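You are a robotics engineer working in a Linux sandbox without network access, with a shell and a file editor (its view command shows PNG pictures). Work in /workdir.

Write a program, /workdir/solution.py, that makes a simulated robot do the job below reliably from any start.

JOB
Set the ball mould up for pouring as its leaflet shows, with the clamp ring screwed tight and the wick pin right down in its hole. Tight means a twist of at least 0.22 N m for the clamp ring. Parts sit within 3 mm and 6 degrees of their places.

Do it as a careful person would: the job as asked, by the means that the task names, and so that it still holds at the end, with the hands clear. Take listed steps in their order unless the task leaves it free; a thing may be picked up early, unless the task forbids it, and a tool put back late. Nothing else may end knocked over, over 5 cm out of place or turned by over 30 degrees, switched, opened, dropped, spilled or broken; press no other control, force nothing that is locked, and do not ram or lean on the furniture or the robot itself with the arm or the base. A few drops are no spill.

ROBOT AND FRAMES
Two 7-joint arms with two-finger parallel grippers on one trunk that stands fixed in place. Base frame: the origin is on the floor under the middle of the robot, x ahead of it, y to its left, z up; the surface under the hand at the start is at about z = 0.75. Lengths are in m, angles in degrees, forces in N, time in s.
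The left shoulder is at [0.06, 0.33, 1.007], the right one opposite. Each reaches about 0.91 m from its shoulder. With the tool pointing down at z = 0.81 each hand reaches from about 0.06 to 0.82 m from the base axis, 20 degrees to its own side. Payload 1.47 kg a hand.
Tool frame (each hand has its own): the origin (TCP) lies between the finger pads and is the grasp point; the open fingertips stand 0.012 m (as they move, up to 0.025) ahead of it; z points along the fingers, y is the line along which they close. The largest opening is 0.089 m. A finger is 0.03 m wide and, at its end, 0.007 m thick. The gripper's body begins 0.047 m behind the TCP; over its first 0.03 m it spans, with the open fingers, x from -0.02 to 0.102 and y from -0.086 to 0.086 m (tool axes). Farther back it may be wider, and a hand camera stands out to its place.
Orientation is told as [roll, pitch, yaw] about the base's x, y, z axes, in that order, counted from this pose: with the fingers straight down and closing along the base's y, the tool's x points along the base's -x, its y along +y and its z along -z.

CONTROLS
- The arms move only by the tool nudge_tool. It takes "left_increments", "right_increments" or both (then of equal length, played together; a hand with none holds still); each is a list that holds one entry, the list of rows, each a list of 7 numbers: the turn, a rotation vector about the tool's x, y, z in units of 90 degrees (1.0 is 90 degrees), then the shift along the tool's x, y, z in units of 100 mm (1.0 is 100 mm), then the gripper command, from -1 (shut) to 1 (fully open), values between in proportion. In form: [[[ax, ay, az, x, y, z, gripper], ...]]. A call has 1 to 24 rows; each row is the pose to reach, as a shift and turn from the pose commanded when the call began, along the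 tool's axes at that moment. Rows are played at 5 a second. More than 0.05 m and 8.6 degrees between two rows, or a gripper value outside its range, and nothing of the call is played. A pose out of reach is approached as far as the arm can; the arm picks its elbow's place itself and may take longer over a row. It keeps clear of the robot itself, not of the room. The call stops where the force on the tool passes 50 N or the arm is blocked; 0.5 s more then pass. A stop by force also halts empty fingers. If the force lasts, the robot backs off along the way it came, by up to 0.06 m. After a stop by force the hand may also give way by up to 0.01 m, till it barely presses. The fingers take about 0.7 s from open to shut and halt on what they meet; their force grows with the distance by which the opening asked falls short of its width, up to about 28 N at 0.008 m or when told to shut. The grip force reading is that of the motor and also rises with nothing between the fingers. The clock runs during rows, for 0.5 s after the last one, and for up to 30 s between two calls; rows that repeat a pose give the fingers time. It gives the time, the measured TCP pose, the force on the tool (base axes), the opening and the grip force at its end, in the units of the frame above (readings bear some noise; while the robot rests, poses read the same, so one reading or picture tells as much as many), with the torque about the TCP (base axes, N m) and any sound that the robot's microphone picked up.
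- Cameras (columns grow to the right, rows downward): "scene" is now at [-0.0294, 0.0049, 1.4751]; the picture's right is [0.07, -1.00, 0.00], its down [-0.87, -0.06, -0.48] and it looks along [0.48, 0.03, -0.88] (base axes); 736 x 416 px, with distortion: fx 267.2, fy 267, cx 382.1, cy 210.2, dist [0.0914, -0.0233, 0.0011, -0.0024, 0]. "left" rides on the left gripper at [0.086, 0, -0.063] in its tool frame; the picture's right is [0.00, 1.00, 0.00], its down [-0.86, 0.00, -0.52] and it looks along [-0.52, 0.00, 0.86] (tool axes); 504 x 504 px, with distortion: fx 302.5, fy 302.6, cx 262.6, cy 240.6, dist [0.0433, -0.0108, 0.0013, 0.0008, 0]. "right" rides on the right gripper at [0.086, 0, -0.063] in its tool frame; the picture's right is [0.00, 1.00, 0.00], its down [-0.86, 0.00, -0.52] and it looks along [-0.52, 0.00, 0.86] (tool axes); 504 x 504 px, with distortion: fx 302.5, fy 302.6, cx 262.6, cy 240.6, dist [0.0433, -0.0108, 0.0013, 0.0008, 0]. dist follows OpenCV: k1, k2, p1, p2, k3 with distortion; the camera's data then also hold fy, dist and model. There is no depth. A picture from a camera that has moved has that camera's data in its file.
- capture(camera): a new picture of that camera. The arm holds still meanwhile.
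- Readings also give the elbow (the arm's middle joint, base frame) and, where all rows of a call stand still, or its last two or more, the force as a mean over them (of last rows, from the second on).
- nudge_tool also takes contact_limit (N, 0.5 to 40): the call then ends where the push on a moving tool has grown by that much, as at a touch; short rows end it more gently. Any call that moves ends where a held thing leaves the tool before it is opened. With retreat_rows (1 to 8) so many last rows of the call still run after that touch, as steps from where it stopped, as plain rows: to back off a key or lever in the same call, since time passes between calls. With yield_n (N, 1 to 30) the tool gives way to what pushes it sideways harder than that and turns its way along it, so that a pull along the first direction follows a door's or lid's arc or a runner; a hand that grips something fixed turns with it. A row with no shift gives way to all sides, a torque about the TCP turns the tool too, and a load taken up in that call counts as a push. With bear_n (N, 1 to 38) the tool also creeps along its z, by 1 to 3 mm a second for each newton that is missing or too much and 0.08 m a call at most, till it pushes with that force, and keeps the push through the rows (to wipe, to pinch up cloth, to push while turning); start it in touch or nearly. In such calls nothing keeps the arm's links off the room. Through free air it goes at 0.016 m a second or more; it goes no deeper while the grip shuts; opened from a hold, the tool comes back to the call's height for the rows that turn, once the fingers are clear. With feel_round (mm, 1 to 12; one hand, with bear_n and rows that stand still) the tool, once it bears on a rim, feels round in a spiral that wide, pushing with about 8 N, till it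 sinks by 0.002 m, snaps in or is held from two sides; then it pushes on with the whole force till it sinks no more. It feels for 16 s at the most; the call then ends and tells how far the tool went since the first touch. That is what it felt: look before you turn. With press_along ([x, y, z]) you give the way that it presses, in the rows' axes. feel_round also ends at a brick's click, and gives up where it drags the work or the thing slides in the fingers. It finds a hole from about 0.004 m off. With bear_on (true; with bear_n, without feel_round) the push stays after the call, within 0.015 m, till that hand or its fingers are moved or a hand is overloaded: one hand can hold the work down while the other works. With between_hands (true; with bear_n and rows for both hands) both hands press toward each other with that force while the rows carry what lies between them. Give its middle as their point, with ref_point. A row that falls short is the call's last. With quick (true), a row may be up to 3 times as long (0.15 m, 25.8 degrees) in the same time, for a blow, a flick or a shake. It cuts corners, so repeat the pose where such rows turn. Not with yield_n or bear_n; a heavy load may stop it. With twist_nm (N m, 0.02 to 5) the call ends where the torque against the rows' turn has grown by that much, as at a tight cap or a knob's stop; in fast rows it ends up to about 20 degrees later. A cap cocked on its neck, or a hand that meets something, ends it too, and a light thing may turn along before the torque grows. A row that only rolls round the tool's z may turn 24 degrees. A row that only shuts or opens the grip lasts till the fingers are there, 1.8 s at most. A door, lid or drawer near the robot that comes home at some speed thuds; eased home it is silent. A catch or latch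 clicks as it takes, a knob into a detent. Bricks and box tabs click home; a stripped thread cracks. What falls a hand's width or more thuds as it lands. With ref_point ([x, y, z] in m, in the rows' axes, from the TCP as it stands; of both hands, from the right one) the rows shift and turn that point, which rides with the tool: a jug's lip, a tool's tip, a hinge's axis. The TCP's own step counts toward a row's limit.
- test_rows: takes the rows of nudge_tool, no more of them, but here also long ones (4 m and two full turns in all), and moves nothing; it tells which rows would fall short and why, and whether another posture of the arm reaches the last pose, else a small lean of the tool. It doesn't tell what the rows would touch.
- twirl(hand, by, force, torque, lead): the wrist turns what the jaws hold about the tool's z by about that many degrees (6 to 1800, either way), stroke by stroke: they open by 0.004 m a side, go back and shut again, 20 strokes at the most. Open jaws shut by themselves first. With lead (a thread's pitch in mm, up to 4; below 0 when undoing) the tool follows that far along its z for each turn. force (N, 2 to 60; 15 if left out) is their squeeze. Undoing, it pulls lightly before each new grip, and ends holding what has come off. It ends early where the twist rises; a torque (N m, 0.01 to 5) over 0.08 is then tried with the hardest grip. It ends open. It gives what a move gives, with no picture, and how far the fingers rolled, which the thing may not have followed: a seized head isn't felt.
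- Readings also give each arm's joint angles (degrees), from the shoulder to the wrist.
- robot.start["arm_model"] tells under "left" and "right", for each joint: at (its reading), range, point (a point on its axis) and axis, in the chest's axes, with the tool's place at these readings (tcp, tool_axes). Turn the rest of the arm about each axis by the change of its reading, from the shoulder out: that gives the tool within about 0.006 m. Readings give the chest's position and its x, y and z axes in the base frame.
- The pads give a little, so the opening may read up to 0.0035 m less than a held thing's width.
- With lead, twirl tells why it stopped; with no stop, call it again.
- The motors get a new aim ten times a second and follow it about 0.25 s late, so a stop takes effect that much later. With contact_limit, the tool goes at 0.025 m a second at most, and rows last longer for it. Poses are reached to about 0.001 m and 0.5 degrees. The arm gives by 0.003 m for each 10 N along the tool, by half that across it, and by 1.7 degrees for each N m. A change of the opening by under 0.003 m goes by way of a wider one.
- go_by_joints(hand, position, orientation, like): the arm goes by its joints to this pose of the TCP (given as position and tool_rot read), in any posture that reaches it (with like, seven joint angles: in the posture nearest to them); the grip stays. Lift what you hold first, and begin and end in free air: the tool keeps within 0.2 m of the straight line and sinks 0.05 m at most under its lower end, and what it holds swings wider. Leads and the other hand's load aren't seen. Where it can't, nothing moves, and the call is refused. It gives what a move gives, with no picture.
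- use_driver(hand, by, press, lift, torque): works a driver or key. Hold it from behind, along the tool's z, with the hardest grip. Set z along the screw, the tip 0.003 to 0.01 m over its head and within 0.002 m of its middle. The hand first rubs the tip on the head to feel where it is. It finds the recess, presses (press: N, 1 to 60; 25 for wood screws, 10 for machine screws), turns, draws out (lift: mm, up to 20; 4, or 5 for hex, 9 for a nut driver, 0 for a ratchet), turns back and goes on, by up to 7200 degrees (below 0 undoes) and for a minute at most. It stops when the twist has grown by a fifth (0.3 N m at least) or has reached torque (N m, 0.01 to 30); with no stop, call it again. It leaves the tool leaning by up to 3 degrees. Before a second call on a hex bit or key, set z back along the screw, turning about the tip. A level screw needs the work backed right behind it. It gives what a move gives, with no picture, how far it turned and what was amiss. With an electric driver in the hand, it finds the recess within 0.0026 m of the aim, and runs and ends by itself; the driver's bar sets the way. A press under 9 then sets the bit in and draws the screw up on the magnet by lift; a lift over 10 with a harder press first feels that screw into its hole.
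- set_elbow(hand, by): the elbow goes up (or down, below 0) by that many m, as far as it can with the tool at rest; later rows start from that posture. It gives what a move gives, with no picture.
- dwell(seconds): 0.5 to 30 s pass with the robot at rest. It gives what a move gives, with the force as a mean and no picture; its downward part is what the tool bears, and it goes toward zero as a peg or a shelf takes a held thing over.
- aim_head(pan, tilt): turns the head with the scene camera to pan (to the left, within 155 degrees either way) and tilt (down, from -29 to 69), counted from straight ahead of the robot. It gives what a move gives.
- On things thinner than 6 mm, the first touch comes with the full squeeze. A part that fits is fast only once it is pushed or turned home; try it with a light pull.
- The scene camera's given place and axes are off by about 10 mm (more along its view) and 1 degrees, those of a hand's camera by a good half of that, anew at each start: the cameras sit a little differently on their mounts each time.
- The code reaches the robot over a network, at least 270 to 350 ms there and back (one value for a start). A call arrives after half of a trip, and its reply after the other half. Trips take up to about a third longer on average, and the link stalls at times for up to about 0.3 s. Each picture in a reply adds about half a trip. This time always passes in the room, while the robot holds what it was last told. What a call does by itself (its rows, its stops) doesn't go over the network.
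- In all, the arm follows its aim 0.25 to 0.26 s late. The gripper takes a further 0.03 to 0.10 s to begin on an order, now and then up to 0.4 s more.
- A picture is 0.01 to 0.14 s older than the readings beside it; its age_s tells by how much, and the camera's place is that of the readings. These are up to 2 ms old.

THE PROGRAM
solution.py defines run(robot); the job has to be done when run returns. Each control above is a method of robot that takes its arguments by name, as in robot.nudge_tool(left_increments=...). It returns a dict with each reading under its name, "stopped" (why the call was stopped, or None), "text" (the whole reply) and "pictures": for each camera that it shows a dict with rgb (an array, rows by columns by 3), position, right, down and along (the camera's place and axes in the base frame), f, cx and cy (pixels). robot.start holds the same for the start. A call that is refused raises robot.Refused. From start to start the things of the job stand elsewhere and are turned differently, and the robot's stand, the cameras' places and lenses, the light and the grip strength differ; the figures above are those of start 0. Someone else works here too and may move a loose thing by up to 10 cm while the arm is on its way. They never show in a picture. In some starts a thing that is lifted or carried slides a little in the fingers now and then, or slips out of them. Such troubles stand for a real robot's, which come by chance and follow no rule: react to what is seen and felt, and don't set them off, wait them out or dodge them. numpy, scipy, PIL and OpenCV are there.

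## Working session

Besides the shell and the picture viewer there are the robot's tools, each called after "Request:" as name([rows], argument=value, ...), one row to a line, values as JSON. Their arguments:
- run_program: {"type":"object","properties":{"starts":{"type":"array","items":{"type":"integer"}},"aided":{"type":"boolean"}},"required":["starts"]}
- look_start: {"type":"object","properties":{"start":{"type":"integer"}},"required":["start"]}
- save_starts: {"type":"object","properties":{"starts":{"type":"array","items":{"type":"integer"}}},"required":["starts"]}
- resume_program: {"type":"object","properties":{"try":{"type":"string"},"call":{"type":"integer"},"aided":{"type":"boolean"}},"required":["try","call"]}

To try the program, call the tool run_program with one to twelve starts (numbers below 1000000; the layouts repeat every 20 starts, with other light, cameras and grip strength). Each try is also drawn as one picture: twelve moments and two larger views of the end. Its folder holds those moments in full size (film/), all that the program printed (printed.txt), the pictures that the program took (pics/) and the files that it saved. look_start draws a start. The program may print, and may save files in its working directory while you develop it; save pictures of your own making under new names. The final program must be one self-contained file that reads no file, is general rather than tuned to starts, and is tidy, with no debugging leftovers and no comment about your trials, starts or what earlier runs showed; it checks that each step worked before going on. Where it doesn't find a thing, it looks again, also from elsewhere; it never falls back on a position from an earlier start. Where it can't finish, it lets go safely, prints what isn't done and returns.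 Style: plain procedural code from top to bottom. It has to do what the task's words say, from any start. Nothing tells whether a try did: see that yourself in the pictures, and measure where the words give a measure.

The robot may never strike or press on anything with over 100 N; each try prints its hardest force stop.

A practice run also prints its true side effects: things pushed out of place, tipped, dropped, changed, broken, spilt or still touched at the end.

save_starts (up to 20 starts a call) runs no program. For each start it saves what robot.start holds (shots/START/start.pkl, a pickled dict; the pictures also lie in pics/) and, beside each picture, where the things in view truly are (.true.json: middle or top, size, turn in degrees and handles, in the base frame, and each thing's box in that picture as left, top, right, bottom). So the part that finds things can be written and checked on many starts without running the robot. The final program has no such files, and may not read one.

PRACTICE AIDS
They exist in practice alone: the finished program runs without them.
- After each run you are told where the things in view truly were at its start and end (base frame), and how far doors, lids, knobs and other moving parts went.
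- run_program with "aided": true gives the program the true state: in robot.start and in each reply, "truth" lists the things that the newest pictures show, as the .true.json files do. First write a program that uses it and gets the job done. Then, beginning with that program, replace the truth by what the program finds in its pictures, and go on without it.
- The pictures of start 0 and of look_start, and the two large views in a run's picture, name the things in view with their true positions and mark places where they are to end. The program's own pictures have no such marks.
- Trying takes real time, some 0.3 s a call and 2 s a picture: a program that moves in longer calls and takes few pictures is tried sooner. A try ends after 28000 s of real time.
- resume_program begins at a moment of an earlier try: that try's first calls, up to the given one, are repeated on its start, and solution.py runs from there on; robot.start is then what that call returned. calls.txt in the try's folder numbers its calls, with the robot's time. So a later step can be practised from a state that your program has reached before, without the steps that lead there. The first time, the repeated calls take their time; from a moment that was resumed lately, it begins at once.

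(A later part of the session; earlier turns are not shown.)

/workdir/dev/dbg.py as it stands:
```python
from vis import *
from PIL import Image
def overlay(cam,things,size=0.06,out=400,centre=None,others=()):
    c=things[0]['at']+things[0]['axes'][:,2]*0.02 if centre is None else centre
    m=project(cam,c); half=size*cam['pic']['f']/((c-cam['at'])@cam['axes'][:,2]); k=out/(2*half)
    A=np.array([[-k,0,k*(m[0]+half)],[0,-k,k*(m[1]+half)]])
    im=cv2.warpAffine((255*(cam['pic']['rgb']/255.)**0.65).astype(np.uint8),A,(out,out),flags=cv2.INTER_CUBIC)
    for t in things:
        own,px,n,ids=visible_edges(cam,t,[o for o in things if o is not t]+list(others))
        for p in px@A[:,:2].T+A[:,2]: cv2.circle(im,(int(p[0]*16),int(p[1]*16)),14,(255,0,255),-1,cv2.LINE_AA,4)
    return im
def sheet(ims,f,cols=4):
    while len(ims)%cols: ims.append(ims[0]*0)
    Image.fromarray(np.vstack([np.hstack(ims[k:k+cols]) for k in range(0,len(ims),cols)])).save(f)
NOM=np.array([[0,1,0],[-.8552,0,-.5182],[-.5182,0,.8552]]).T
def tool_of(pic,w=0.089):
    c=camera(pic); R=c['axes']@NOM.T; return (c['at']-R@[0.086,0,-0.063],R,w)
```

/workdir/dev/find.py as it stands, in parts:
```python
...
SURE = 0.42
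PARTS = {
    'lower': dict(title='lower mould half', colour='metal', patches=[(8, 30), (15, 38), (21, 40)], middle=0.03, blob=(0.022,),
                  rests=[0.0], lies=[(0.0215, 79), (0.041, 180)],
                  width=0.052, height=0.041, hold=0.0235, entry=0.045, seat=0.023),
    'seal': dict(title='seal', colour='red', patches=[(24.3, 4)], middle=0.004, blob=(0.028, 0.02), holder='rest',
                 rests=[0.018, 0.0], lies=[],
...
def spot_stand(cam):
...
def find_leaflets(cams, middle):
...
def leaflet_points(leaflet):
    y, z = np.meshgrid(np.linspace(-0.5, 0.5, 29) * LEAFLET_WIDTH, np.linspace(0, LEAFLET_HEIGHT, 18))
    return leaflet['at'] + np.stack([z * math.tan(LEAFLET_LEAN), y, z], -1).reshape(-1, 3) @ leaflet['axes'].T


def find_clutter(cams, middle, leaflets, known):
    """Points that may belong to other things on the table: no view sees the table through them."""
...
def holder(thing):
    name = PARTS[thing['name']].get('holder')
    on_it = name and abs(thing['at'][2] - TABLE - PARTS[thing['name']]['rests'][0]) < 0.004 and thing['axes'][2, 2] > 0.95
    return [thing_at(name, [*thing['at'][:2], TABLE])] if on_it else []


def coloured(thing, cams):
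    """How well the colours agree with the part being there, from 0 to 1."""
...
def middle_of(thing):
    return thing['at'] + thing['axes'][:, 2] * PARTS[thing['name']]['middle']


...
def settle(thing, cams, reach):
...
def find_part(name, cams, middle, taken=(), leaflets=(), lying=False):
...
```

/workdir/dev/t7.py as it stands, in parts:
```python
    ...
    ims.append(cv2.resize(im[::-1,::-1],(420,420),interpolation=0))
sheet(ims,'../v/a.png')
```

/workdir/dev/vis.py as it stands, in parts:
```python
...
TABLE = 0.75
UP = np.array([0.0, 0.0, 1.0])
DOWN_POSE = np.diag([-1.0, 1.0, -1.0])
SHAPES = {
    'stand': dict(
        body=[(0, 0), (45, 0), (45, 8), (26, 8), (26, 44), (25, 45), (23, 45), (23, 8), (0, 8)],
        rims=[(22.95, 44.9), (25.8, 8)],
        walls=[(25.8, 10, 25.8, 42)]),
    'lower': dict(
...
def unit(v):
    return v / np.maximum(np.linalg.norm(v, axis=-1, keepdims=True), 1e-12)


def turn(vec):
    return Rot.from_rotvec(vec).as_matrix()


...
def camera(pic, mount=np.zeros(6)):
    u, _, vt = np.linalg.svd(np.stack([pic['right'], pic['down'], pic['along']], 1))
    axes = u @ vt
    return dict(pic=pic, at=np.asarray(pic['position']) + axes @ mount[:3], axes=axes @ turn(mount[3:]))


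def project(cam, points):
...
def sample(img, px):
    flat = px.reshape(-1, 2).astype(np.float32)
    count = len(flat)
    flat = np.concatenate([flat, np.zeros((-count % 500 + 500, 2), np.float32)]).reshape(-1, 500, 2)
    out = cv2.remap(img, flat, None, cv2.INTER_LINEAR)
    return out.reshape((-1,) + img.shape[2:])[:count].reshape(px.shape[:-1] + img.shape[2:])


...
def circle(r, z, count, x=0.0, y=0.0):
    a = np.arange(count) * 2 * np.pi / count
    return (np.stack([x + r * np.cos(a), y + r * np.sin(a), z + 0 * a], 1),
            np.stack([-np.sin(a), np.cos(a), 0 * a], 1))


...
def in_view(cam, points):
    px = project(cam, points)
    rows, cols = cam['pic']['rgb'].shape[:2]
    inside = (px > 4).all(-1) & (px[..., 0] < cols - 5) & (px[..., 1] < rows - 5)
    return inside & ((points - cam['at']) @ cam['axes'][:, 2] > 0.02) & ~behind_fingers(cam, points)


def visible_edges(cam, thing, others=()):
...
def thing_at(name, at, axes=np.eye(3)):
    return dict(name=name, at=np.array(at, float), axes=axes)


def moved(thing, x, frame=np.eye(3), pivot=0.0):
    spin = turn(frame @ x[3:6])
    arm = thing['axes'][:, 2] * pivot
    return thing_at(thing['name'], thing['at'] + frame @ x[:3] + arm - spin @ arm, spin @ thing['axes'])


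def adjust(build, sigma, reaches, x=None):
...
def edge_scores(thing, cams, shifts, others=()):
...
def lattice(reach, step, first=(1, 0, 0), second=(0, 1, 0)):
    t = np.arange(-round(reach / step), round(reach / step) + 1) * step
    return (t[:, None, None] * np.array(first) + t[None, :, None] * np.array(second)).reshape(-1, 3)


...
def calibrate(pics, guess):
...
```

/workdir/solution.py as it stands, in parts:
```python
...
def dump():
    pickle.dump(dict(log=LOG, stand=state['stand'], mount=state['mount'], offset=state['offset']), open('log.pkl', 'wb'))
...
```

```bash
cd /workdir/dev; cat > mot.py <<'E'


CAMERA_AT = np.array([0.086, 0.0, -0.063])
CAMERA_AXES = np.array([[0, 1, 0], [-0.8552, 0, -0.5182], [-0.5182, 0, 0.8552]]).T
OPEN = 0.089
SIDE = {'left': 1, 'right': -1}
state = {}


def facing(yaw, pitch=0.0):
    return Rot.from_euler('yz', [pitch, yaw], degrees=True).as_matrix() @ DOWN_POSE


def tip_ahead(width):
    return 0.0254 - 0.056 * (1 - math.sqrt(1 - ((width / 2 - 0.007) / 0.058) ** 2))


def call(control, **arguments):
    state['reading'] = getattr(state['robot'], control)(**arguments)
    return state['reading']


def tool(hand):
    reading = state['reading']
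    axes = Rot.from_euler('xyz', reading[hand + '_tool_rot'], degrees=True).as_matrix() @ DOWN_POSE
    return np.array(reading[hand + '_position']) + state['offset'][hand], axes


def opening(hand):
    return state['reading'][hand + '_gripper_width']


def poses_along(path, step, swing=7.5):
    poses = []
    for (at, axes), (goal, goal_axes) in zip(path, path[1:]):
        spin = Rot.from_matrix(axes.T @ goal_axes).as_rotvec()
        count = math.ceil(max(np.linalg.norm(goal - at) / step, np.degrees(np.linalg.norm(spin)) / swing, 1e-6))
        poses += [(at + (goal - at) * t, axes @ turn(spin * t)) for t in np.arange(1, count + 1) / count]
    return poses


def row(hand, spin=(0, 0, 0), shift=(0, 0, 0)):
    return [*(float(v) / 90 for v in spin), *(float(v) * 10 for v in shift), 2 * state['grip'][hand] / OPEN - 1]


def play(hand, rows, **options):
    return not call('nudge_tool', **{hand + '_increments': [rows]}, **options)['stopped']


def follow(hand, path, step, **options):
    """Goes through the poses of the path; False if something stopped the hand."""
    for _ in range(12):
        start, frame = tool(hand)
        legs = [poses_along(leg, step) for leg in zip([(start, frame), *path], path)]
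        poses = [(k, pose) for k, leg in enumerate(legs) for pose in leg + leg[-1:]]
        rows = [row(hand, Rot.from_matrix(frame.T @ axes).as_rotvec(degrees=True), (at - start) @ frame)
                for _, (at, axes) in poses[:24]]
        if not play(hand, rows, **options):
            return False
        if len(poses) <= 24:
            break
        path = path[poses[24][0]:]
    return True


def move(hand, at, axes=None, step=0.03, within=None, **options):
    axes = tool(hand)[1] if axes is None else axes
    for _ in range(4 if within else 1):
        if not follow(hand, [(np.array(at, float), axes)], step, **options):
            return False
        now, frame = tool(hand)
        if within and np.linalg.norm(now - at) < within and Rot.from_matrix(frame.T @ axes).magnitude() < 0.005:
            break
    return True


def rise(hand, by, **options):
    return move(hand, tool(hand)[0] + UP * by, **options)


def grip(hand, width):
    state['grip'][hand] = float(np.clip(width, 0, OPEN))
    play(hand, [row(hand)] * 3)
    return opening(hand)


def unwind(hand):
    """Rolls the wrist back into the part of its range that the job uses."""
    model = state['robot'].start['arm_model'][hand]
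    sense = np.sign(np.dot(model['axis'][6], model['tool_axes'][2]))
    for _ in range(3):
        roll = np.clip((-130 - state['reading'][hand + '_joint angles'][6]) * sense, -170, 170)
        if abs(roll) < 45:
            return
        count = math.ceil(abs(roll) / 15)
        play(hand, [row(hand, (0, 0, roll * k / count)) for k in range(1, count + 1)])


def look(hand):
    pic = state['robot'].capture(camera=hand)['pictures'][hand]
    nominal = camera(pic)
    axes = nominal['axes'] @ CAMERA_AXES.T
    at = nominal['at'] - axes @ CAMERA_AT
    state['offsets'][hand].append(at - state['reading'][hand + '_position'])
    state['offset'][hand] = np.median(state['offsets'][hand], 0)
    pic['tool'] = (at, axes, opening(hand))
    return camera(pic, state['mount'][hand])
E
cat > plan.py <<'E'


SHOULDER = {hand: np.array([0.06, 0.33 * side, 1.007]) for hand, side in SIDE.items()}
ARM, WRIST = 0.735, 0.265
SPARE = 0.022


def cylinder_points(thing):
    r, height = np.max(SHAPES[thing['name']]['body'], 0)
    r *= 1.3 if thing['name'] == 'block' else 1
    own = [circle(r * k, z, 12)[0] for z in np.linspace(0, height, 2 + int(height / 25)) for k in (0.4, 1)]
    return thing['at'] + np.concatenate(own) @ thing['axes'].T / 1000


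def obstacles(but=()):
    things = [other for name, thing in state['parts'].items() if name not in but for other in (thing, *holder(thing))]
    things += state['holders']
    if 'stand' not in but:
        things += [thing_at('stand', state['middle']), *state['fitted']]
    return np.concatenate([state['clutter'], *map(leaflet_points, state['leaflets']), *map(cylinder_points, things)])


def hand_boxes(width, load=None):
    """Boxes in the tool frame round the fingertips, the knuckles, the body with the camera, the wrist and the load."""
    tip, half = tip_ahead(width), width / 2
    boxes = [((-0.016, -half - 0.01, tip - 0.025), (0.016, half + 0.01, tip)),
             ((-0.02, -half - 0.03, -0.047), (0.02, half + 0.03, tip - 0.025)),
             ((-0.02, -0.086, -0.11), (0.102, 0.086, -0.047)),
             ((-0.05, -0.05, -0.32), (0.05, 0.05, -0.077))]
    if load:
        points = cylinder_points(load)
        boxes.append((points.min(0), points.max(0)))
    low, high = np.moveaxis(np.array(boxes), 1, 0)
    return (low + high) / 2, (high - low) / 2


def clearance(at, axes, boxes, points):
    middles, halves = boxes
    over_table = (at[2] + middles @ axes[2] - halves @ abs(axes[2]))[2:4].min() - TABLE
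    points = points[np.linalg.norm(points - at + axes[:, 2] * 0.1, axis=1) < 0.26]
    outside = abs(((points - at) @ axes)[:, None] - middles) - halves
    distance = np.linalg.norm(np.maximum(outside, 0), axis=2) + np.minimum(outside.max(2), 0)
    return distance.min(initial=over_table)


def crowding(at, axes, boxes, points):
    return (max(0.025 - clearance(at, axes, boxes, points), 0) / 0.01) ** 2


def overreach(hand, at, axes):
    return np.linalg.norm(at - axes[:, 2] * WRIST - SHOULDER[hand]) - ARM


def strain(hand, at, axes):
    over = overreach(hand, at, axes)
    return (max(over + 0.035, 0) / 0.015) ** 2 + 50 * (over > -0.003)


def yaws(hand, at):
    """The yaws that the wrist allows at this place, each with a cost."""
    heading = math.degrees(math.atan2(*(at - SHOULDER[hand])[1::-1]))
    return [(heading + SIDE[hand] * off, ((off - 30) / 100) ** 2 + (min(off, 0) / 15) ** 2) for off in range(-20, 161, 10)]


def within_reach(hand, at, axes):
    """The nearest place toward the robot where the hand reaches and keeps off the leaflets."""
    at = np.array(at, float)
    for _ in range(30):
        near = [leaflet for leaflet in state['leaflets'] if clearance(at, axes, hand_boxes(OPEN), leaflet_points(leaflet)) < 0.025]
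        if near:
            at -= near[0]['axes'][:, 0] * 0.01
        elif overreach(hand, at, axes) > -0.015:
            at += unit((SHOULDER[hand] - at) * [1, 1, 0]) * 0.01
        else:
            break
    return at


def travel(hand, at, axes, step=0.035):
    """Goes up, across and down by the lowest and straightest way that keeps clear of everything."""
    start, frame = tool(hand)
    points, boxes = obstacles(), hand_boxes(opening(hand), state['load'])
    halfway = frame @ turn(Rot.from_matrix(frame.T @ axes).as_rotvec() / 2)
    inward = -unit((start + at) * [1, 1, 0])
    best, way = np.inf, None
    for lift in (0, 0.015, 0.03, 0.045, 0.06, 0.08, 0.1, 0.13, 0.16, 0.2):
        level = min(start[2], at[2]) + lift
        first, last = (np.array([p[0], p[1], max(p[2], level)]) for p in (start, at))
        for detour in (0, 0.08, 0.16):
            path = [(first, frame), ((first + last) / 2 + inward * detour, halfway), (last, axes), (at, axes)]
            cost = (lift + detour) / 0.05
            for pose in poses_along(path[:3], 0.02, 15):
                if cost < best:
                    cost += crowding(*pose, boxes, points) + strain(hand, *pose) / 5
            if cost < best:
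                best, way = cost, path if detour else path[:1] + path[2:]
    way = [pose for pose, before in zip(way, [(start, frame), *way]) if pose[1] is not before[1] or np.any(pose[0] != before[0])]
    return follow(hand, way or [(at, axes)], step)


def park(hand):
    if hand in state['parked']:
        return
    if tool(hand)[0][2] < 0.92:
        rise(hand, 0.92 - tool(hand)[0][2])
    unwind(hand)
    travel(hand, np.array([0.28, 0.40 * SIDE[hand], 1.08]), facing(25 * SIDE[hand]), 0.045)
    state['parked'].add(hand)


def take_turn(hand):
    park('left' if hand == 'right' else 'right')
    state['parked'].discard(hand)
E
cat > main.py <<'E'


ORDER = ('lower', 'seal', 'upper', 'ring', 'pin')
SURVEY_VIEWS = ((-0.17, 0.13, 17), (-0.03, 0.13, 5))
CALIBRATION_VIEWS = ((20, -20, -0.08, 0.0, 0.91), (-40, 10, -0.02, -0.04, 0.90), (-40, -15, 0.0, 0.08, 0.90),
                     (95, 0, -0.07, 0.03, 0.90), (95, -20, 0.01, -0.05, 0.91))
TORQUE = 0.3


def view_from(hand, at, axes):
    travel(hand, within_reach(hand, at, axes), axes)
    return look(hand)


def view_down(hand, x, y, z, pitch, yaw=0):
    axes = facing(yaw, pitch)
    return view_from(hand, np.array([x, y, z]) - axes @ CAMERA_AT, axes)


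def find_stand():
    for pan, tilt in ((0, 56), (25, 50), (-25, 50), (0, 68), (0, 40)):
        call('aim_head', pan=pan, tilt=tilt)
        cam = camera(state['robot'].capture(camera='scene')['pictures']['scene'])
        state['middle'] = spot_stand(cam)
        if state['middle'] is not None:
            state['leaflets'] = find_leaflets([cam], state['middle'])
            return
    raise RuntimeError('the blue stand was not found')


def calibrate_hand(hand):
    """Finds how the hand's camera sits, and where this arm sees the stand. Returns the views taken."""
    take_turn(hand)
    side, (x, y, _) = SIDE[hand], state['middle']
    pics = [view_down(hand, x + dx, y + dy * side, 1.10, pitch)['pic'] for dx, dy, pitch in SURVEY_VIEWS]
    for shift in (0.0, 0.02):
        close = [view_from(hand, [x + dx - shift, y + dy * side, z + shift], facing(yaw * side, pitch))['pic']
                 for yaw, pitch, dx, dy, z in CALIBRATION_VIEWS]
        pics += close
        found = calibrate(close, state['middle'])
        if found and found[2] > 0.5:
            state['mount'][hand], state['stand'][hand], _ = found
            state['middle'] = np.array([*found[1]['at'][:2], TABLE])
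            return [camera(pic, state['mount'][hand]) for pic in pics]
    return []


def survey():
    for hand in SIDE:
        park(hand)
    find_stand()
    cams = [cam for hand in SIDE for cam in calibrate_hand(hand)]
    if not cams:
        raise RuntimeError('the stand could not be measured')
    middle = state['middle']
    state['leaflets'] = find_leaflets(cams, middle) or state['leaflets']
    for name in ORDER:
        thing, merit = find_part(name, cams, middle, [middle], state['leaflets'])
        if merit > SURE:
            state['parts'][name] = thing
    known = [thing_at('stand', middle), *state['parts'].values()]
    state['clutter'] = find_clutter(cams, middle, state['leaflets'], known)


def nearer_hands(at):
    return sorted(state['stand'], key=lambda hand: np.linalg.norm(at - SHOULDER[hand]) + 0.1 * (hand in state['parked']))


def search(name):
    """Looks for a part: round where it was last seen, then over the whole working area."""
    middle, last = state['middle'], state['last'].get(name)
    rounds = [] if last is None else [(nearer_hands(last)[0], last, 1.03, ((-0.08, 0.06), (-0.08, -0.06), (0.0, 0.0)))]
    for hand in nearer_hands(middle if last is None else last):
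        rounds.append((hand, middle + [0, 0.12 * SIDE[hand], 0], 1.07, ((-0.25, -0.1), (-0.25, 0.12), (-0.05, 0.12), (-0.05, -0.1))))
    taken = [middle] + [thing['at'] for other, thing in state['parts'].items() if other != name]
    for hand, around, z, offsets in rounds:
        take_turn(hand)
        cams = [view_down(hand, around[0] + dx, around[1] + dy, z, 12) for dx, dy in offsets]
        for lying in (False, True):
            thing, merit = find_part(name, cams, around, taken, state['leaflets'], lying)
            if merit > SURE:
                state['parts'][name] = thing
                return
    raise RuntimeError(f"the {PARTS[name]['title']} was not found")


def forget(name):
    state['last'][name] = middle_of(state['parts'].pop(name))


def grasp_point(thing, axes):
    part = PARTS[thing['name']]
    hold = part['hold'] + 0.015 * abs(axes[2, 0])
    return thing['at'] + thing['axes'][:, 2] * hold - axes[:, 2] * tip_ahead(part['width'])


def stack_top():
    return max([0.045] + [thing['at'][2] - TABLE + PARTS[thing['name']]['height'] for thing in state['fitted']])


def best_axes(hand, thing, pitch, headroom, points):
    boxes = hand_boxes(PARTS[thing['name']]['width'] + SPARE)
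    options = []
    for yaw, cost in yaws(hand, thing['at']):
        axes = facing(yaw, pitch)
        at = grasp_point(thing, axes)
        options.append((cost + crowding(at, axes, boxes, points) + strain(hand, at + UP * headroom, axes), axes))
    return min(options, key=lambda option: option[0])


def choose_grasp(thing):
    """The hand, and its axes at the part and at the stand, that leave the most room and reach."""
    name = thing['name']
    part = PARTS[name]
    seated = thing_at(name, state['middle'] + UP * part['seat'])
    at_part, at_stand = obstacles([name]), obstacles([name, 'stand'])
    options = []
    for hand in state['stand']:
        for pitch in (0, -12, -24):
            first, pick_axes = best_axes(hand, thing, pitch, 0.07, at_part)
            second, place_axes = best_axes(hand, seated, pitch, stack_top() + 0.015 - part['seat'], at_stand)
            options.append((first + second - pitch / 4 + 0.3 * (hand in state['parked']), hand, pick_axes, place_axes))
    return min(options, key=lambda option: option[0])[1:]


def held(hand):
    at, axes = tool(hand)
    load = state['load']
    return thing_at(load['name'], at + axes @ load['at'], axes @ load['axes'])


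def note_load(hand, thing):
    at, axes = tool(hand)
    state['load'] = thing_at(thing['name'], (thing['at'] - at) @ axes, axes.T @ thing['axes'])


def holding(hand):
    return opening(hand) > state['grip'][hand] + 0.004


def upright_pose(foot, axes):
    """The tool pose near these axes that stands the load upright with its foot at this place."""
    load = state['load']
    axes = Rot.align_vectors([UP], [axes @ load['axes'][:, 2]])[0].as_matrix() @ axes
    return foot - axes @ load['at'], axes


def pick(hand, name, axes):
    """Comes down on the part, looking at each stage whether it is still there, and grips it."""
    thing, part = state['parts'][name], PARTS[name]
    above = part['height'] - part['hold'] + 0.01
    travel(hand, within_reach(hand, grasp_point(thing, axes) + UP * (above + 0.05), axes), axes)
    grip(hand, part['width'] + SPARE)
    for height in (above, 0.0, 0.0):
        thing, merit = settle(thing, [look(hand)], 0.009)
        if merit < 0.3 or not move(hand, grasp_point(thing, axes) + UP * height, axes, 0.02, 0.0007, contact_limit=5):
            rise(hand, above + 0.03)
            grip(hand, OPEN)
            return False
    if abs(grip(hand, part['width'] - 0.012) - part['width'] + 0.001) > 0.004:
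        grip(hand, part['width'] + SPARE)
        rise(hand, above + 0.03)
        grip(hand, OPEN)
        return False
    state['holders'] += holder(thing)
    thing, _ = settle(thing, [look(hand)], 0.003)
    note_load(hand, thing)
    return True


def check_load(hand):
    """Looks how the load sits in the fingers now."""
    cam = look(hand)
    thing, frame = held(hand), tool(hand)[1]
    pivot = PARTS[thing['name']]['hold'] + 0.004
    shifts = lattice(0.012, 0.001, frame[:, 0], frame[:, 2])
    best, start = -np.inf, thing
    for tilt in np.radians(np.arange(-24, 25, 3)):
        tilted = moved(thing, np.array([0, 0, 0, 0, tilt, 0]), frame, pivot)
        scores = edge_scores(tilted, [cam], shifts)
        if scores.max() > best:
            best, start = scores.max(), thing_at(thing['name'], tilted['at'] + shifts[scores.argmax()], tilted['axes'])
    fits = []
    for guess, sigma in ((thing, (0.0001, 0.0001, 0.0001, 0, 0.001, 0)), (start, (0.002, 0.0003, 0.002, 0, 0.05, 0))):
        x, support = adjust(lambda x: [(cam, moved(guess, x, frame, pivot), ())], sigma, (2.5, 1.5, 1.0))
        fits.append((moved(guess, x, frame, pivot), support))
    if fits[1][1] > fits[0][1] + 0.1:
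        note_load(hand, fits[1][0])
    return fits


def lower_in(hand, axes):
    """Lowers the load into its seat; True if it got down to it."""
    part, stand = PARTS[state['load']['name']], state['stand'][hand]['at']
    for attempt in range(3):
        check_load(hand)
        if move(hand, *upright_pose(stand + UP * (part['entry'] + 0.003), axes), 0.005, 0.0004, contact_limit=5):
            move(hand, *upright_pose(stand + UP * (part['seat'] - 0.006), axes), 0.004, contact_limit=5)
        if not holding(hand):
            return False
        if held(hand)['at'][2] - stand[2] > part['seat'] + 0.002:
            play(hand, [row(hand)] * 4, bear_n=8, feel_round=3, press_along=[float(v) for v in -tool(hand)[1][2]])
        if not holding(hand):
            return False
        look(hand)
        if held(hand)['at'][2] - stand[2] < part['seat'] + 0.002:
            return True
        move(hand, *upright_pose(stand + UP * (stack_top() + 0.012), axes), 0.01)
    return False


def let_go(hand):
    part = PARTS[state['load']['name']]
    top = held(hand)['at'][2] + part['height']
    grip(hand, part['width'] + 0.016)
    state['load'] = None
    rise(hand, max(top, TABLE + stack_top()) + 0.04 - tool(hand)[0][2], step=0.015)
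    grip(hand, OPEN)


def tighten(hand):
    stand, part = state['stand'][hand]['at'], PARTS['ring']
    ring = held(hand)
    grip(hand, part['width'] + 0.016)
    state['load'] = None
    yaw = yaws(hand, stand)[5][0]
    move(hand, grasp_point(thing_at('ring', [*stand[:2], ring['at'][2] + 0.003]), facing(yaw)), facing(yaw), within=0.0005)
    for _ in range(3):
        reply = call('twirl', hand=hand, by=1440, force=20, torque=TORQUE, lead=2)
        state['grip'][hand] = opening(hand)
        look(hand)
        if reply['stopped']:
            break
    grip(hand, part['width'] + 0.016)
    rise(hand, 0.92 - tool(hand)[0][2], step=0.015)
    unwind(hand)
    grip(hand, OPEN)


def fit(name):
    for _ in range(8):
        if name not in state['parts']:
            search(name)
        hand, pick_axes, place_axes = choose_grasp(state['parts'][name])
        take_turn(hand)
        picked = pick(hand, name, pick_axes)
        forget(name)
        if not picked:
            continue
        stand = state['stand'][hand]['at']
        rise(hand, 0.035 if name == 'pin' else 0.015, step=0.01)
        if holding(hand):
            travel(hand, *upright_pose(stand + UP * (stack_top() + 0.012), place_axes), 0.025)
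        if holding(hand) and lower_in(hand, place_axes):
            if name == 'ring':
                tighten(hand)
            else:
                let_go(hand)
            state['fitted'].append(thing_at(name, state['middle'] + UP * PARTS[name]['seat']))
            view_from(hand, stand + [-0.03, 0, 0.19], facing(0))
            return
        if holding(hand):
            raise RuntimeError(f"the {PARTS[name]['title']} does not go in")
        state['last'][name] = middle_of(held(hand))
        state['load'] = None
        look(hand)
        rise(hand, 0.06)
        grip(hand, OPEN)
    raise RuntimeError(f"the {PARTS[name]['title']} could not be fitted")


def run(robot):
    state.update(robot=robot, reading=robot.start, grip={hand: OPEN for hand in SIDE}, parked=set(),
                 mount={hand: np.zeros(6) for hand in SIDE}, offset={hand: np.zeros(3) for hand in SIDE},
                 offsets={hand: [] for hand in SIDE}, middle=np.array([0.0, 0.0, 0.0]), stand={}, leaflets=[],
                 clutter=np.zeros((0, 3)), parts={}, last={}, holders=[], fitted=[], load=None)
    try:
        survey()
        for name in ORDER:
            fit(name)
    except (RuntimeError, robot.Refused) as trouble:
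        print('Not finished:', trouble)
    for hand in SIDE:
        park(hand)
E
cat > dev.py <<'E'


# ---- dev layer
import pickle, time, sys, traceback
np.set_printoptions(suppress=True, linewidth=170, precision=1)
LOG, OUT = [], []
NM = {'lower': 'lower mould half', 'upper': 'upper mould half', 'seal': 'mould seal', 'ring': 'clamp ring', 'pin': 'wick pin'}
CUR = {'name': None, 'calls': 0}
def say(*a, loud=False):
    line = '%.0f #%d ' % (state['reading']['time_s'], CUR['calls']) + ' '.join(('%.2f' % v if isinstance(v, (float, np.floating)) else str(v)) for v in a)
    OUT.append(line)
    if loud: print(line)
def tru(name):
    for t in (LOG[-1].get('truth') or []) if LOG else []:
        if t['name'] == NM.get(name): return 'TRUE %s %s tilt %s' % (np.array(t['centre']) * 1e3, t['foot_top_z'], t['tilt'])
    return ''
def ctr(t):
    return '%s c%s tilt %.1f' % (t['name'], (t['at'] + t['axes'][:, 2] * PARTS[t['name']]['height'] / 2) * 1e3, np.degrees(np.arccos(min(1, t['axes'][2, 2]))))
class Proxy:
    def __init__(self, robot): self._r = robot; self.start = robot.start; self.Refused = robot.Refused
    def __getattr__(self, k):
        f = getattr(self._r, k)
        def g(**a):
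            CUR['calls'] += 1
            r = f(**a)
            if k == 'capture':
                cam = a['camera']; p = r['pictures'][cam]
                LOG.append(dict(tag='%s %s' % (CUR['name'], sys._getframe(3 if cam != 'scene' else 1).f_code.co_name), hand=cam, pic=p, things=[], truth=r.get('truth'), load=state['load'], t=state['reading']['time_s'],
                                reading={k: v for k, v in state['reading'].items() if k not in ('pictures', 'truth', 'text')}))
            elif k == 'twirl' or 'feel_round' in a or r.get('stopped'):
                h = a.get('hand') or ('left' if 'left_increments' in a else 'right')
                say('  ', k, 'feel' * ('feel_round' in a), h, np.array(r[h + '_position']) * 1e3, r[h + '_tool_rot'], 'F', r[h + '_contact_force'], 'T', r[h + '_wrist_torque'], 'w', r[h + '_gripper_width'] * 1e3, r[h + '_grasp_force'], '|', str(r['stopped'])[:150].split('; the commanded')[0],
                    [(k, v) for k, v in r.items() if not any(s in k for s in ('left', 'right', 'chest', 'head', 'text', 'time_s', 'stopped', 'truth', 'pictures'))])
            else:
                extra = [(k, v) for k, v in r.items() if not any(s in k for s in ('left', 'right', 'chest', 'head', 'text', 'time_s', 'stopped', 'truth', 'pictures'))]
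                if extra: say('   extra', extra)
            return r
        return g
def wrap(name, after=None, before=None):
    f = globals()[name]
    def g(*a, **k):
        b = before(*a, **k) if before else None
        r = f(*a, **k)
        if after: after(r, b, *a, **k)
        return r
    globals()[name] = g
def a_look(r, b, hand):
    LOG[-1]['mount'] = state['mount'][hand]
    if state['load']: LOG[-1]['things'] = [held(hand)]; say('  look held', ctr(held(hand)), 'w', opening(hand) * 1e3, state['reading'][hand + '_grasp_force'], tru(state['load']['name']))
def a_settle(r, b, thing, cams, reach):
    if sys._getframe(2).f_code.co_name != 'find_part':
        LOG[-1]['things'] = [r[0]]; say('  settle', ctr(r[0]), r[1], tru(thing['name']))
def a_check(r, b, hand):
    say('  check', *[x for t, s in r for x in (ctr(t), s)])
def b_fit(name): CUR['name'] = name; say('FIT', name)
wrap('look', a_look); wrap('settle', a_settle); wrap('check_load', a_check)
wrap('fit', lambda r, b, name: say('  done', tru(name)), b_fit)
wrap('find_part', lambda r, b, name, *a, **k: say('  find', r[0] and ctr(r[0]), r[1], tru(name)))
wrap('find_leaflets', lambda r, b, *a: say('  leaflets', [(l['at'][:2] * 1e3, round(math.degrees(math.atan2(l['axes'][1, 0], l['axes'][0, 0]))), round(float(l['merit']), 2)) for l in r]))
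wrap('calibrate', lambda r, b, *a: say('  cal', r and (r[0] * 1e3, r[1]['at'] * 1e3, round(r[2], 2))))
wrap('choose_grasp', lambda r, b, t: say('  grasp', r[0], *[Rot.from_matrix(a @ DOWN_POSE).as_euler('xyz', degrees=True) for a in r[1:]]))
wrap('pick', lambda r, b, h, n, a: r or say('PICK FAILED', n, loud=True))
wrap('search', None, lambda n: say('SEARCH', n, loud=True))
_run = run
def run(robot):
    try:
        _run(Proxy(robot))
    except Exception:
        traceback.print_exc(file=sys.stdout)
    finally:
        for L in LOG: L['pic'] = {k: v for k, v in L['pic'].items() if k not in ('slopes', 'colours')}
        pickle.dump(dict(log=LOG, state={k: v for k, v in state.items() if k not in ('robot', 'reading')}), open('log.pkl', 'wb'))
        open('trace.txt', 'w').write('\n'.join(OUT) + '\n')
E
cat > mk.sh <<'E'
cd /workdir/dev; cat vis.py find.py mot.py plan.py main.py dev.py > ../solution.py; python3 -c "import ast;ast.parse(open('../solution.py').read())"; python3 -m pyflakes ../solution.py 2>/dev/null | head
E
sh mk.sh
```

```text
(no output)
```

Request:
run_program(starts=[0], aided=true)

```text
start 0: the program ran to its end; ended at 544 s after 287 calls; force stops 0; side effects: none; picture: runs/007_start0/film.png
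truly, at the start (base frame, m): lower mould half middle [0.351, 0.107, 0.77], turned 159.0 degrees; upper mould half middle [0.269, -0.016, 0.774], turned -138.0 degrees; mould seal middle [0.456, 0.119, 0.77], turned 80.0 degrees; wick pin middle [0.377, -0.073, 0.807], turned 112.0 degrees; clamp ring middle [0.359, -0.183, 0.767], turned -33.0 degrees; seal rest middle [0.456, 0.119, 0.761], turned 80.0 degrees; ball mould leaflet middle [0.655, 0.098, 0.883], turned -84.0 degrees; advent candle middle [0.44, 0.355, 0.808], turned 90.0 degrees; wooden star middle [0.36, 0.355, 0.808], turned -90.0 degrees; star block middle [0.4, 0.355, 0.765], turned -90.0 degrees; pin block middle [0.378, -0.074, 0.767], turned -68.0 degrees; candle cup middle [0.31, 0.492, 0.778], turned 90.0 degrees
truly, at the end (base frame, m): lower mould half middle [0.46, 0.01, 0.793], turned 104.0 degrees; upper mould half middle [0.46, 0.011, 0.832], turned -154.0 degrees; mould seal middle [0.46, 0.01, 0.805], turned 103.0 degrees; wick pin middle [0.377, -0.073, 0.807], turned 112.0 degrees; clamp ring middle [0.46, 0.01, 0.803], turned -113.0 degrees; wooden star middle [0.36, 0.355, 0.808], turned -90.0 degrees; candle cup middle [0.31, 0.492, 0.778], turned 90.0 degrees; advent candle middle [0.44, 0.355, 0.808], turned 90.0 degrees; candle cup middle [0.31, 0.544, 0.778], turned 90.0 degrees; star block middle [0.4, 0.355, 0.765], turned -90.0 degrees; candle cup middle [0.31, 0.596, 0.778], turned 90.0 degrees; cup block middle [0.31, 0.57, 0.761], turned -90.0 degrees; stepped holder middle [0.47, 0.57, 0.786], turned -90.0 degrees; candle cup middle [0.31, 0.648, 0.778], turned 90.0 degrees
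380 #175 PICK FAILED pin
380 #175 SEARCH pin
402 #191 PICK FAILED pin
402 #191 SEARCH pin
426 #207 PICK FAILED pin
426 #207 SEARCH pin
449 #223 PICK FAILED pin
449 #223 SEARCH pin
473 #239 PICK FAILED pin
473 #239 SEARCH pin
496 #255 PICK FAILED pin
496 #255 SEARCH pin
518 #270 PICK FAILED pin
518 #270 SEARCH pin
541 #286 PICK FAILED pin
Not finished: the wick pin could not be fitted
```

```bash
cd /workdir; cut -c1-330 runs/007_start0/trace.txt | head -85
```

```text
6 #4   leaflets [(array([573.5,  98.3]), 6, 0.8), (array([605.2, 490.6]), 0, 0.25)]
30 #18   cal (array([  6.7,  -3.6, -10.5,  -1. ,  -1.3,  -0.5]), array([459.6,   9.5, 750.3]), 0.8)
61 #35   cal (array([-2.1,  0.9, -5.2, -1.9,  0.1,  2.5]), array([461. ,  10.1, 750.2]), 0.76)
61 #35   leaflets [(array([561.7,  85.1]), 6, 0.76)]
61 #35   find lower c[349.9 107.  770.5] tilt 0.0 0.60 TRUE [351. 107. 770.] [0.75, 0.791] tilt 0
61 #35   find seal c[454.9 118.6 770.5] tilt 0.0 0.73 TRUE [456. 119. 770.] [0.768, 0.773] tilt 0
61 #35   find upper c[269.8 -16.  774. ] tilt 0.0 0.63 TRUE [269. -16. 774.] [0.75, 0.798] tilt 0
61 #35   find ring c[ 359.4 -183.2  767.5] tilt 0.0 0.62 TRUE [ 359. -183.  767.] [0.75, 0.785] tilt 0
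61 #35   find pin c[377.4 -73.5 807. ] tilt 1.6 0.54 TRUE [377. -73. 807.] [0.758, 0.856] tilt 1
61 #35 FIT lower
61 #35   grasp right [ 0.   0.  26.4] [  0.    0.  -29.7]
88 #38   settle lower c[351.8 107.8 770.5] tilt 0.0 0.76 TRUE [351. 107. 770.] [0.75, 0.791] tilt 0
95 #43   settle lower c[351.9 107.7 770.5] tilt 0.0 0.77 TRUE [351. 107. 770.] [0.75, 0.791] tilt 0
99 #46   settle lower c[351.8 107.9 770.5] tilt 0.0 0.65 TRUE [351. 107. 770.] [0.75, 0.791] tilt 0
106 #52   settle lower c[352.1 107.5 770.5] tilt 0.0 0.56 TRUE [351. 107. 770.] [0.75, 0.791] tilt 0
112 #55   look held lower c[460.   11.8 828.1] tilt 0.1 w 50.60 28.40 TRUE [459.  12. 828.] [0.808, 0.849] tilt 0
112 #55   check lower c[460.   11.9 828.1] tilt 0.1 0.60 lower c[459.3  12.3 829.1] tilt 0.0 0.74
119 #60    nudge_tool  right [461.5   9.7 818.6] [-0.2, 0.3, -29.8] F [-0.2, 0.0, 0.3] T [0.02, -0.04, -0.01] w 50.30 27.50 | stopped in row 9 (right hand): the force on the tool changed by as much as was asked []
121 #61   look held lower c[461.5  10.  794.3] tilt 0.2 w 50.30 27.50 TRUE [461.  10. 794.] [0.773, 0.814] tilt 0
129 #66   done TRUE [461.  10. 794.] [0.773, 0.814] tilt 0
129 #66 FIT seal
129 #66   grasp right [  0.    0.  -51.4] [  0.    0.  -29.7]
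134 #69   settle seal c[456.3 118.8 770.5] tilt 0.0 0.78 TRUE [456. 119. 770.] [0.768, 0.773] tilt 0
141 #74   settle seal c[456.8 118.7 770.5] tilt 0.0 0.80 TRUE [456. 119. 770.] [0.768, 0.773] tilt 0
147 #79   settle seal c[456.7 118.9 770.5] tilt 0.0 0.86 TRUE [456. 119. 770.] [0.768, 0.773] tilt 0
153 #84   settle seal c[457.5 118.4 770.5] tilt 0.0 0.53 TRUE [456. 119. 771.] [0.768, 0.774] tilt 0
159 #87   look held seal c[458.9  10.6 827.1] tilt 0.1 w 50.80 28.00 TRUE [457.  11. 828.] [0.825, 0.83] tilt 0
159 #87   check seal c[458.8  10.6 827.1] tilt 0.1 0.57 seal c[458.1  11.  828.2] tilt 0.1 0.68
165 #92    nudge_tool  right [461.8   9.  825.1] [0.3, 0.0, -29.4] F [0.4, -0.8, 1.4] T [0.01, 0.01, 0.04] w 50.80 28.10 | stopped in row 6 (right hand): the force on the tool changed by as much as was asked []
167 #93   look held seal c[462.5   9.4 806.2] tilt 0.3 w 50.80 28.10 TRUE [461.   9. 806.] [0.803, 0.808] tilt 0
175 #98   done TRUE [461.   9. 806.] [0.803, 0.808] tilt 0
175 #98 FIT upper
175 #98   grasp right [ 0.   0.  26.2] [ 0.   0.  10.3]
179 #101   settle upper c[270.4 -15.8 774. ] tilt 0.0 0.88 TRUE [269. -16. 774.] [0.75, 0.798] tilt 0
187 #106   settle upper c[270.5 -15.5 774. ] tilt 0.0 0.87 TRUE [269. -16. 774.] [0.75, 0.798] tilt 0
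194 #111   settle upper c[270.5 -15.4 774. ] tilt 0.0 0.52 TRUE [269. -16. 774.] [0.75, 0.798] tilt 0
198 #114   settle upper c[271.5 -14.  774. ] tilt 0.0 0.39 TRUE [270. -15. 775.] [0.75, 0.799] tilt 0
205 #117   look held upper c[460.4  11.1 848.4] tilt 0.2 w 50.20 27.50 TRUE [458.  10. 849.] [0.825, 0.873] tilt 0
205 #117   check upper c[460.5  11.  848.4] tilt 0.2 0.39 upper c[459.5  10.8 849.8] tilt 0.4 0.77
211 #122    nudge_tool  right [459.7   9.6 831.4] [-0.1, -0.4, 10.4] F [0.3, 0.8, 0.9] T [0.04, 0.01, -0.01] w 50.20 27.70 | stopped in row 4 (right hand): the force on the tool changed by as much as was asked []
213 #123   look held upper c[460.7  10.1 832.9] tilt 0.2 w 50.20 27.70 TRUE [460.  10. 832.] [0.808, 0.856] tilt 0
220 #128   done TRUE [459.  10. 832.] [0.808, 0.856] tilt 0
220 #128 FIT ring
220 #128   grasp right [ 0.   0.  26.1] [  0.    0.  -29.7]
225 #131   settle ring c[ 359.7 -182.7  767.5] tilt 0.0 0.81 TRUE [ 359. -183.  767.] [0.75, 0.785] tilt 0
231 #135   settle ring c[ 359.9 -182.4  767.5] tilt 0.0 0.61 TRUE [ 359. -183.  767.] [0.75, 0.785] tilt 0
238 #140   settle ring c[ 359.8 -182.3  767.5] tilt 0.0 0.45 TRUE [ 359. -183.  767.] [0.75, 0.785] tilt 0
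244 #145   settle ring c[ 360.1 -182.6  767.5] tilt 0.0 0.33 TRUE [ 359. -183.  768.] [0.75, 0.785] tilt 0
251 #148   look held ring c[461.5  11.9 887.5] tilt 0.1 w 59.00 27.80 TRUE [460.  12. 888.] [0.87, 0.906] tilt 0
251 #148   check ring c[461.5  11.9 887.6] tilt 0.1 0.43 ring c[461.1  12.1 888.2] tilt 0.3 0.54
258 #152    nudge_tool  right [460.3  10.  826.5] [0.5, 0.2, -29.7] F [-0.8, -2.7, 1.3] T [-0.1, 0.03, 0.03] w 59.00 27.80 | stopped in row 9 (right hand): the force on the tool changed by as much as was asked []
261 #153    nudge_tool feel right [460.4   9.8 825.5] [0.5, -0.1, -33.0] F [0.5, -0.5, 12.2] T [-0.17, 0.02, 0.01] w 58.60 28.10 | None []
278 #154   look held ring c[461.   10.  809.1] tilt 0.5 w 58.60 28.10 TRUE [460.  10. 809.] [0.792, 0.827] tilt 0
285 #159    twirl  right [459.5   9.7 823. ] [-0.2, -0.5, -126.4] F [0.0, -0.9, 0.1] T [0.01, -0.06, 0.01] w 73.20 0.00 | the twist at the wrist rose to the torque asked for [('fingers rolled', 1084.0), ('strokes', 8)]
365 #166   done TRUE [460.  10. 803.] [0.786, 0.821] tilt 0
365 #166 FIT pin
365 #166   grasp right [0.  0.  8.8] [ 0.   0.  10.3]
370 #169   settle pin c[378.1 -73.3 807. ] tilt 1.5 0.90 TRUE [377. -73. 807.] [0.758, 0.856] tilt 1
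376 #173   settle pin c[378.4 -73.1 807. ] tilt 1.5 0.07 TRUE [377. -73. 807.] [0.758, 0.856] tilt 1
380 #175 PICK FAILED pin
380 #175 SEARCH pin
386 #181   find pin c[377.5 -73.3 807. ] tilt 1.0 0.82 TRUE [377. -73. 807.] [0.758, 0.856] tilt 1
386 #181   grasp right [0.  0.  8.8] [ 0.   0.  10.3]
391 #184   settle pin c[377.9 -73.4 807. ] tilt 1.2 0.89 TRUE [377. -73. 807.] [0.758, 0.856] tilt 1
399 #189   settle pin c[377.9 -73.4 807. ] tilt 1.3 0.00 TRUE [377. -73. 807.] [0.758, 0.856] tilt 1
402 #191 PICK FAILED pin
402 #191 SEARCH pin
409 #197   find pin c[377.9 -73.4 807. ] tilt 1.1 0.91 TRUE [377. -73. 807.] [0.758, 0.856] tilt 1
409 #197   grasp right [0.  0.  8.8] [ 0.   0.  10.3]
415 #200   settle pin c[377.8 -73.4 807. ] tilt 1.3 0.90 TRUE [377. -73. 807.] [0.758, 0.856] tilt 1
422 #205   settle pin c[378.2 -73.3 807. ] tilt 1.4 0.00 TRUE [377. -73. 807.] [0.758, 0.856] tilt 1
426 #207 PICK FAILED pin
426 #207 SEARCH pin
432 #213   find pin c[377.9 -73.5 807. ] tilt 1.1 0.82 TRUE [377. -73. 807.] [0.758, 0.856] tilt 1
432 #213   grasp right [0.  0.  8.8] [ 0.   0.  10.3]
438 #216   settle pin c[377.9 -73.6 807. ] tilt 1.2 0.87 TRUE [377. -73. 807.] [0.758, 0.856] tilt 1
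446 #221   settle pin c[377.8 -73.4 807. ] tilt 1.3 0.00 TRUE [377. -73. 807.] [0.758, 0.856] tilt 1
449 #223 PICK FAILED pin
449 #223 SEARCH pin
456 #229   find pin c[377.4 -73.4 807. ] tilt 0.9 0.83 TRUE [377. -73. 807.] [0.758, 0.856] tilt 1
456 #229   grasp right [0.  0.  8.8] [ 0.   0.  10.3]
461 #232   settle pin c[377.6 -73.7 807. ] tilt 1.1 0.90 TRUE [377. -73. 807.] [0.758, 0.856] tilt 1
468 #237   settle pin c[377.9 -73.5 807. ] tilt 1.2 0.00 TRUE [377. -73. 807.] [0.758, 0.856] tilt 1
473 #239 PICK FAILED pin
473 #239 SEARCH pin
```

```bash
cd /workdir/dev; cat > show.py <<'E'
import sys,pickle
from dbg import *
d=pickle.load(open(f'../runs/{sys.argv[1]}/log.pkl','rb'))
t0,t1=map(float,sys.argv[2].split('-'))
size=int(sys.argv[3]) if len(sys.argv)>3 else 320
full=len(sys.argv)>4
ims=[]
for L in d['log']:
    if t0<=L['t']<=t1 and L['hand']!='scene':
        cam=camera(L['pic'],L['mount'])
        if L['things'] and not full:
            t=L['things'][0]
            im=overlay(cam,L['things'],0.065,size,centre=t['at']+t['axes'][:,2]*(0.05 if t['name']=='pin' else 0.01))
        else:
            im=(255*(L['pic']['rgb']/255.)**0.7).astype(np.uint8)
            for t in L['things']:
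                for p in visible_edges(cam,t)[1]: cv2.circle(im,(int(p[0]*16),int(p[1]*16)),10,(255,0,255),-1,cv2.LINE_AA,4)
            im=cv2.resize(im[::-1,::-1],(size,size),interpolation=cv2.INTER_AREA)
        cv2.putText(im,'%d %s'%(L['t'],L['tag']),(2,12),0,0.45,(255,255,0)); ims.append(im)
sheet(ims,'../v/a.png',min(len(ims),1680//size))
E
python3 show.py 007_start0 278-378 330 full
```

```text
(no output)
```

View /workdir/v/a.png

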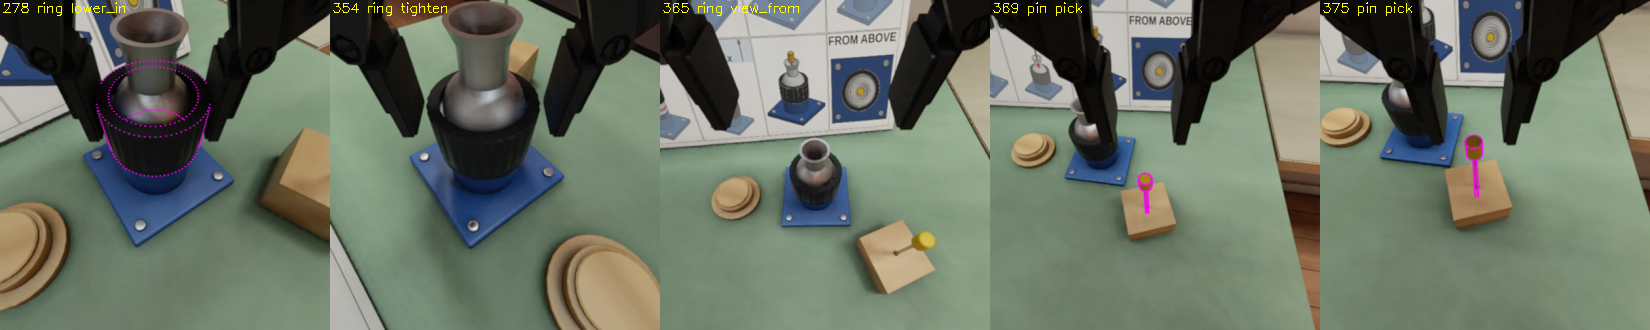

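```bash
cd /workdir/dev; python3 - <<'E'
import pickle
from dbg import *
exec(open('find.py').read())
d=pickle.load(open('../runs/007_start0/log.pkl','rb'))
for L in d['log']:
    if L['things'] and L['t']<400 and 'pick' in L['tag']:
        t=L['things'][0]; cam=camera(L['pic'],L['mount']); part=PARTS[t['name']]
        pts=t['at']+np.concatenate([circle(r,z,16)[0] for r,z in part['patches']])/1000@t['axes'].T
        pts=pts[in_view(cam,pts)]
        img=cv2.GaussianBlur(L['pic']['rgb'].astype(np.float32),(0,0),0.9)+3
        r,g,b=np.moveaxis(img,-1,0); cloth=(g>1.06*r)&(g>1.03*b)&(g>35); table=np.median(img[cloth],0)
        c=sample(img,project(cam,pts)); r,g,b=c.T
        q=lambda v:np.percentile(v,[15,50,85]).round(2)
        print(int(L['t']),t['name'],np.median(c,0).round(),'light',q(g/table[1]),'red',q(0.86*r/g*table[1]/table[0]),'blue',q(0.79*b/g*table[1]/table[2]),round(coloured(t,[cam]),2))
E
```

```text
88 lower [77. 79. 82.] light [0.42 0.83 1.37] red [1.01 1.08 1.18] blue [0.98 1.01 1.04] 1.0
95 lower [58. 58. 58.] light [0.35 0.63 1.07] red [1.06 1.13 1.25] blue [0.94 0.99 1.04] 1.0
99 lower [50. 45. 42.] light [0.3  0.47 0.88] red [1.12 1.17 1.34] blue [0.92 0.98 1.03] 1.0
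106 lower [41. 35. 33.] light [0.25 0.39 0.83] red [1.13 1.21 1.35] blue [0.9  0.96 1.02] 1.0
133 seal [120.  24.  17.] light [0.22 0.26 0.32] red [4.65 5.59 5.84] blue [0.74 0.76 0.78] 1.0
141 seal [105.  16.  11.] light [0.13 0.17 0.19] red [6.8  7.15 8.44] blue [0.68 0.71 0.73] 1.0
147 seal [87. 11.  9.] light [0.11 0.13 0.16] red [7.37 8.33 9.47] blue [0.72 0.76 0.83] 1.0
153 seal [67.  9.  7.] light [0.06 0.1  0.12] red [6.71 8.03 8.62] blue [0.72 0.75 0.88] 1.0
179 upper [116. 118. 118.] light [0.42 0.96 1.31] red [0.99 1.05 1.11] blue [0.97 1.03 1.04] 1.0
186 upper [86. 80. 77.] light [0.4  0.71 0.94] red [0.98 1.11 1.18] blue [0.94 0.98 1.02] 1.0
194 upper [52. 51. 40.] light [0.43 0.57 0.91] red [0.93 1.08 1.19] blue [0.76 0.92 0.97] 1.0
198 upper [48. 46. 41.] light [0.18 0.47 0.83] red [0.95 1.06 1.19] blue [0.77 0.92 0.98] 0.95
225 ring [19. 19. 18.] light [0.09 0.17 0.22] red [1.03 1.04 1.09] blue [0.85 1.03 1.06] 1.0
231 ring [10. 10.  9.] light [0.06 0.09 0.13] red [1.04 1.1  1.16] blue [0.89 1.   1.05] 1.0
237 ring [9. 8. 7.] light [0.05 0.08 0.1 ] red [1.02 1.13 1.21] blue [0.87 0.97 1.06] 1.0
243 ring [6. 6. 6.] light [0.05 0.07 0.08] red [1.03 1.09 1.17] blue [0.91 0.97 1.05] 1.0
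369 pin [140. 101.  13.] light [0.64 0.95 0.97] red [1.45 1.47 1.73] blue [0.09 0.13 0.14] 1.0
375 pin [87. 52.  6.] light [0.37 0.47 0.5 ] red [1.73 1.78 1.86] blue [0.11 0.12 0.14] 0.08
391 pin [138.  94.  12.] light [0.64 0.86 0.9 ] red [1.5  1.55 1.74] blue [0.09 0.13 0.13] 1.0
398 pin [82. 47.  6.] light [0.38 0.45 0.51] red [1.79 1.81 1.84] blue [0.11 0.12 0.15] 0.0
```

```bash
cd /workdir; grep -n -i -B2 -A4 twirl runs/007_start0/calls.txt | cut -c1-200; cat > solution.py <<'E'
def run(robot):
    for tq in (0.3, 0.3, 0.4, 0.5, 0.7, 1.0, 1.5):
        r = robot.twirl(hand='right', by=180, force=20, torque=tq, lead=2)
        print(tq, r['time_s'], r['right_position'], r['right_tool_rot'], r['right_wrist_torque'], r['text'].split('head pan')[-1].replace('\n', ' | '))
E
```

```text
157-157 284.1 s nudge_tool
158-158 285.2 s nudge_tool
159:159 354.9 s twirl
160-160 355.2 s capture
161-161 356.8 s nudge_tool
162-162 359.2 s nudge_tool
163-163 361.5 s nudge_tool
```

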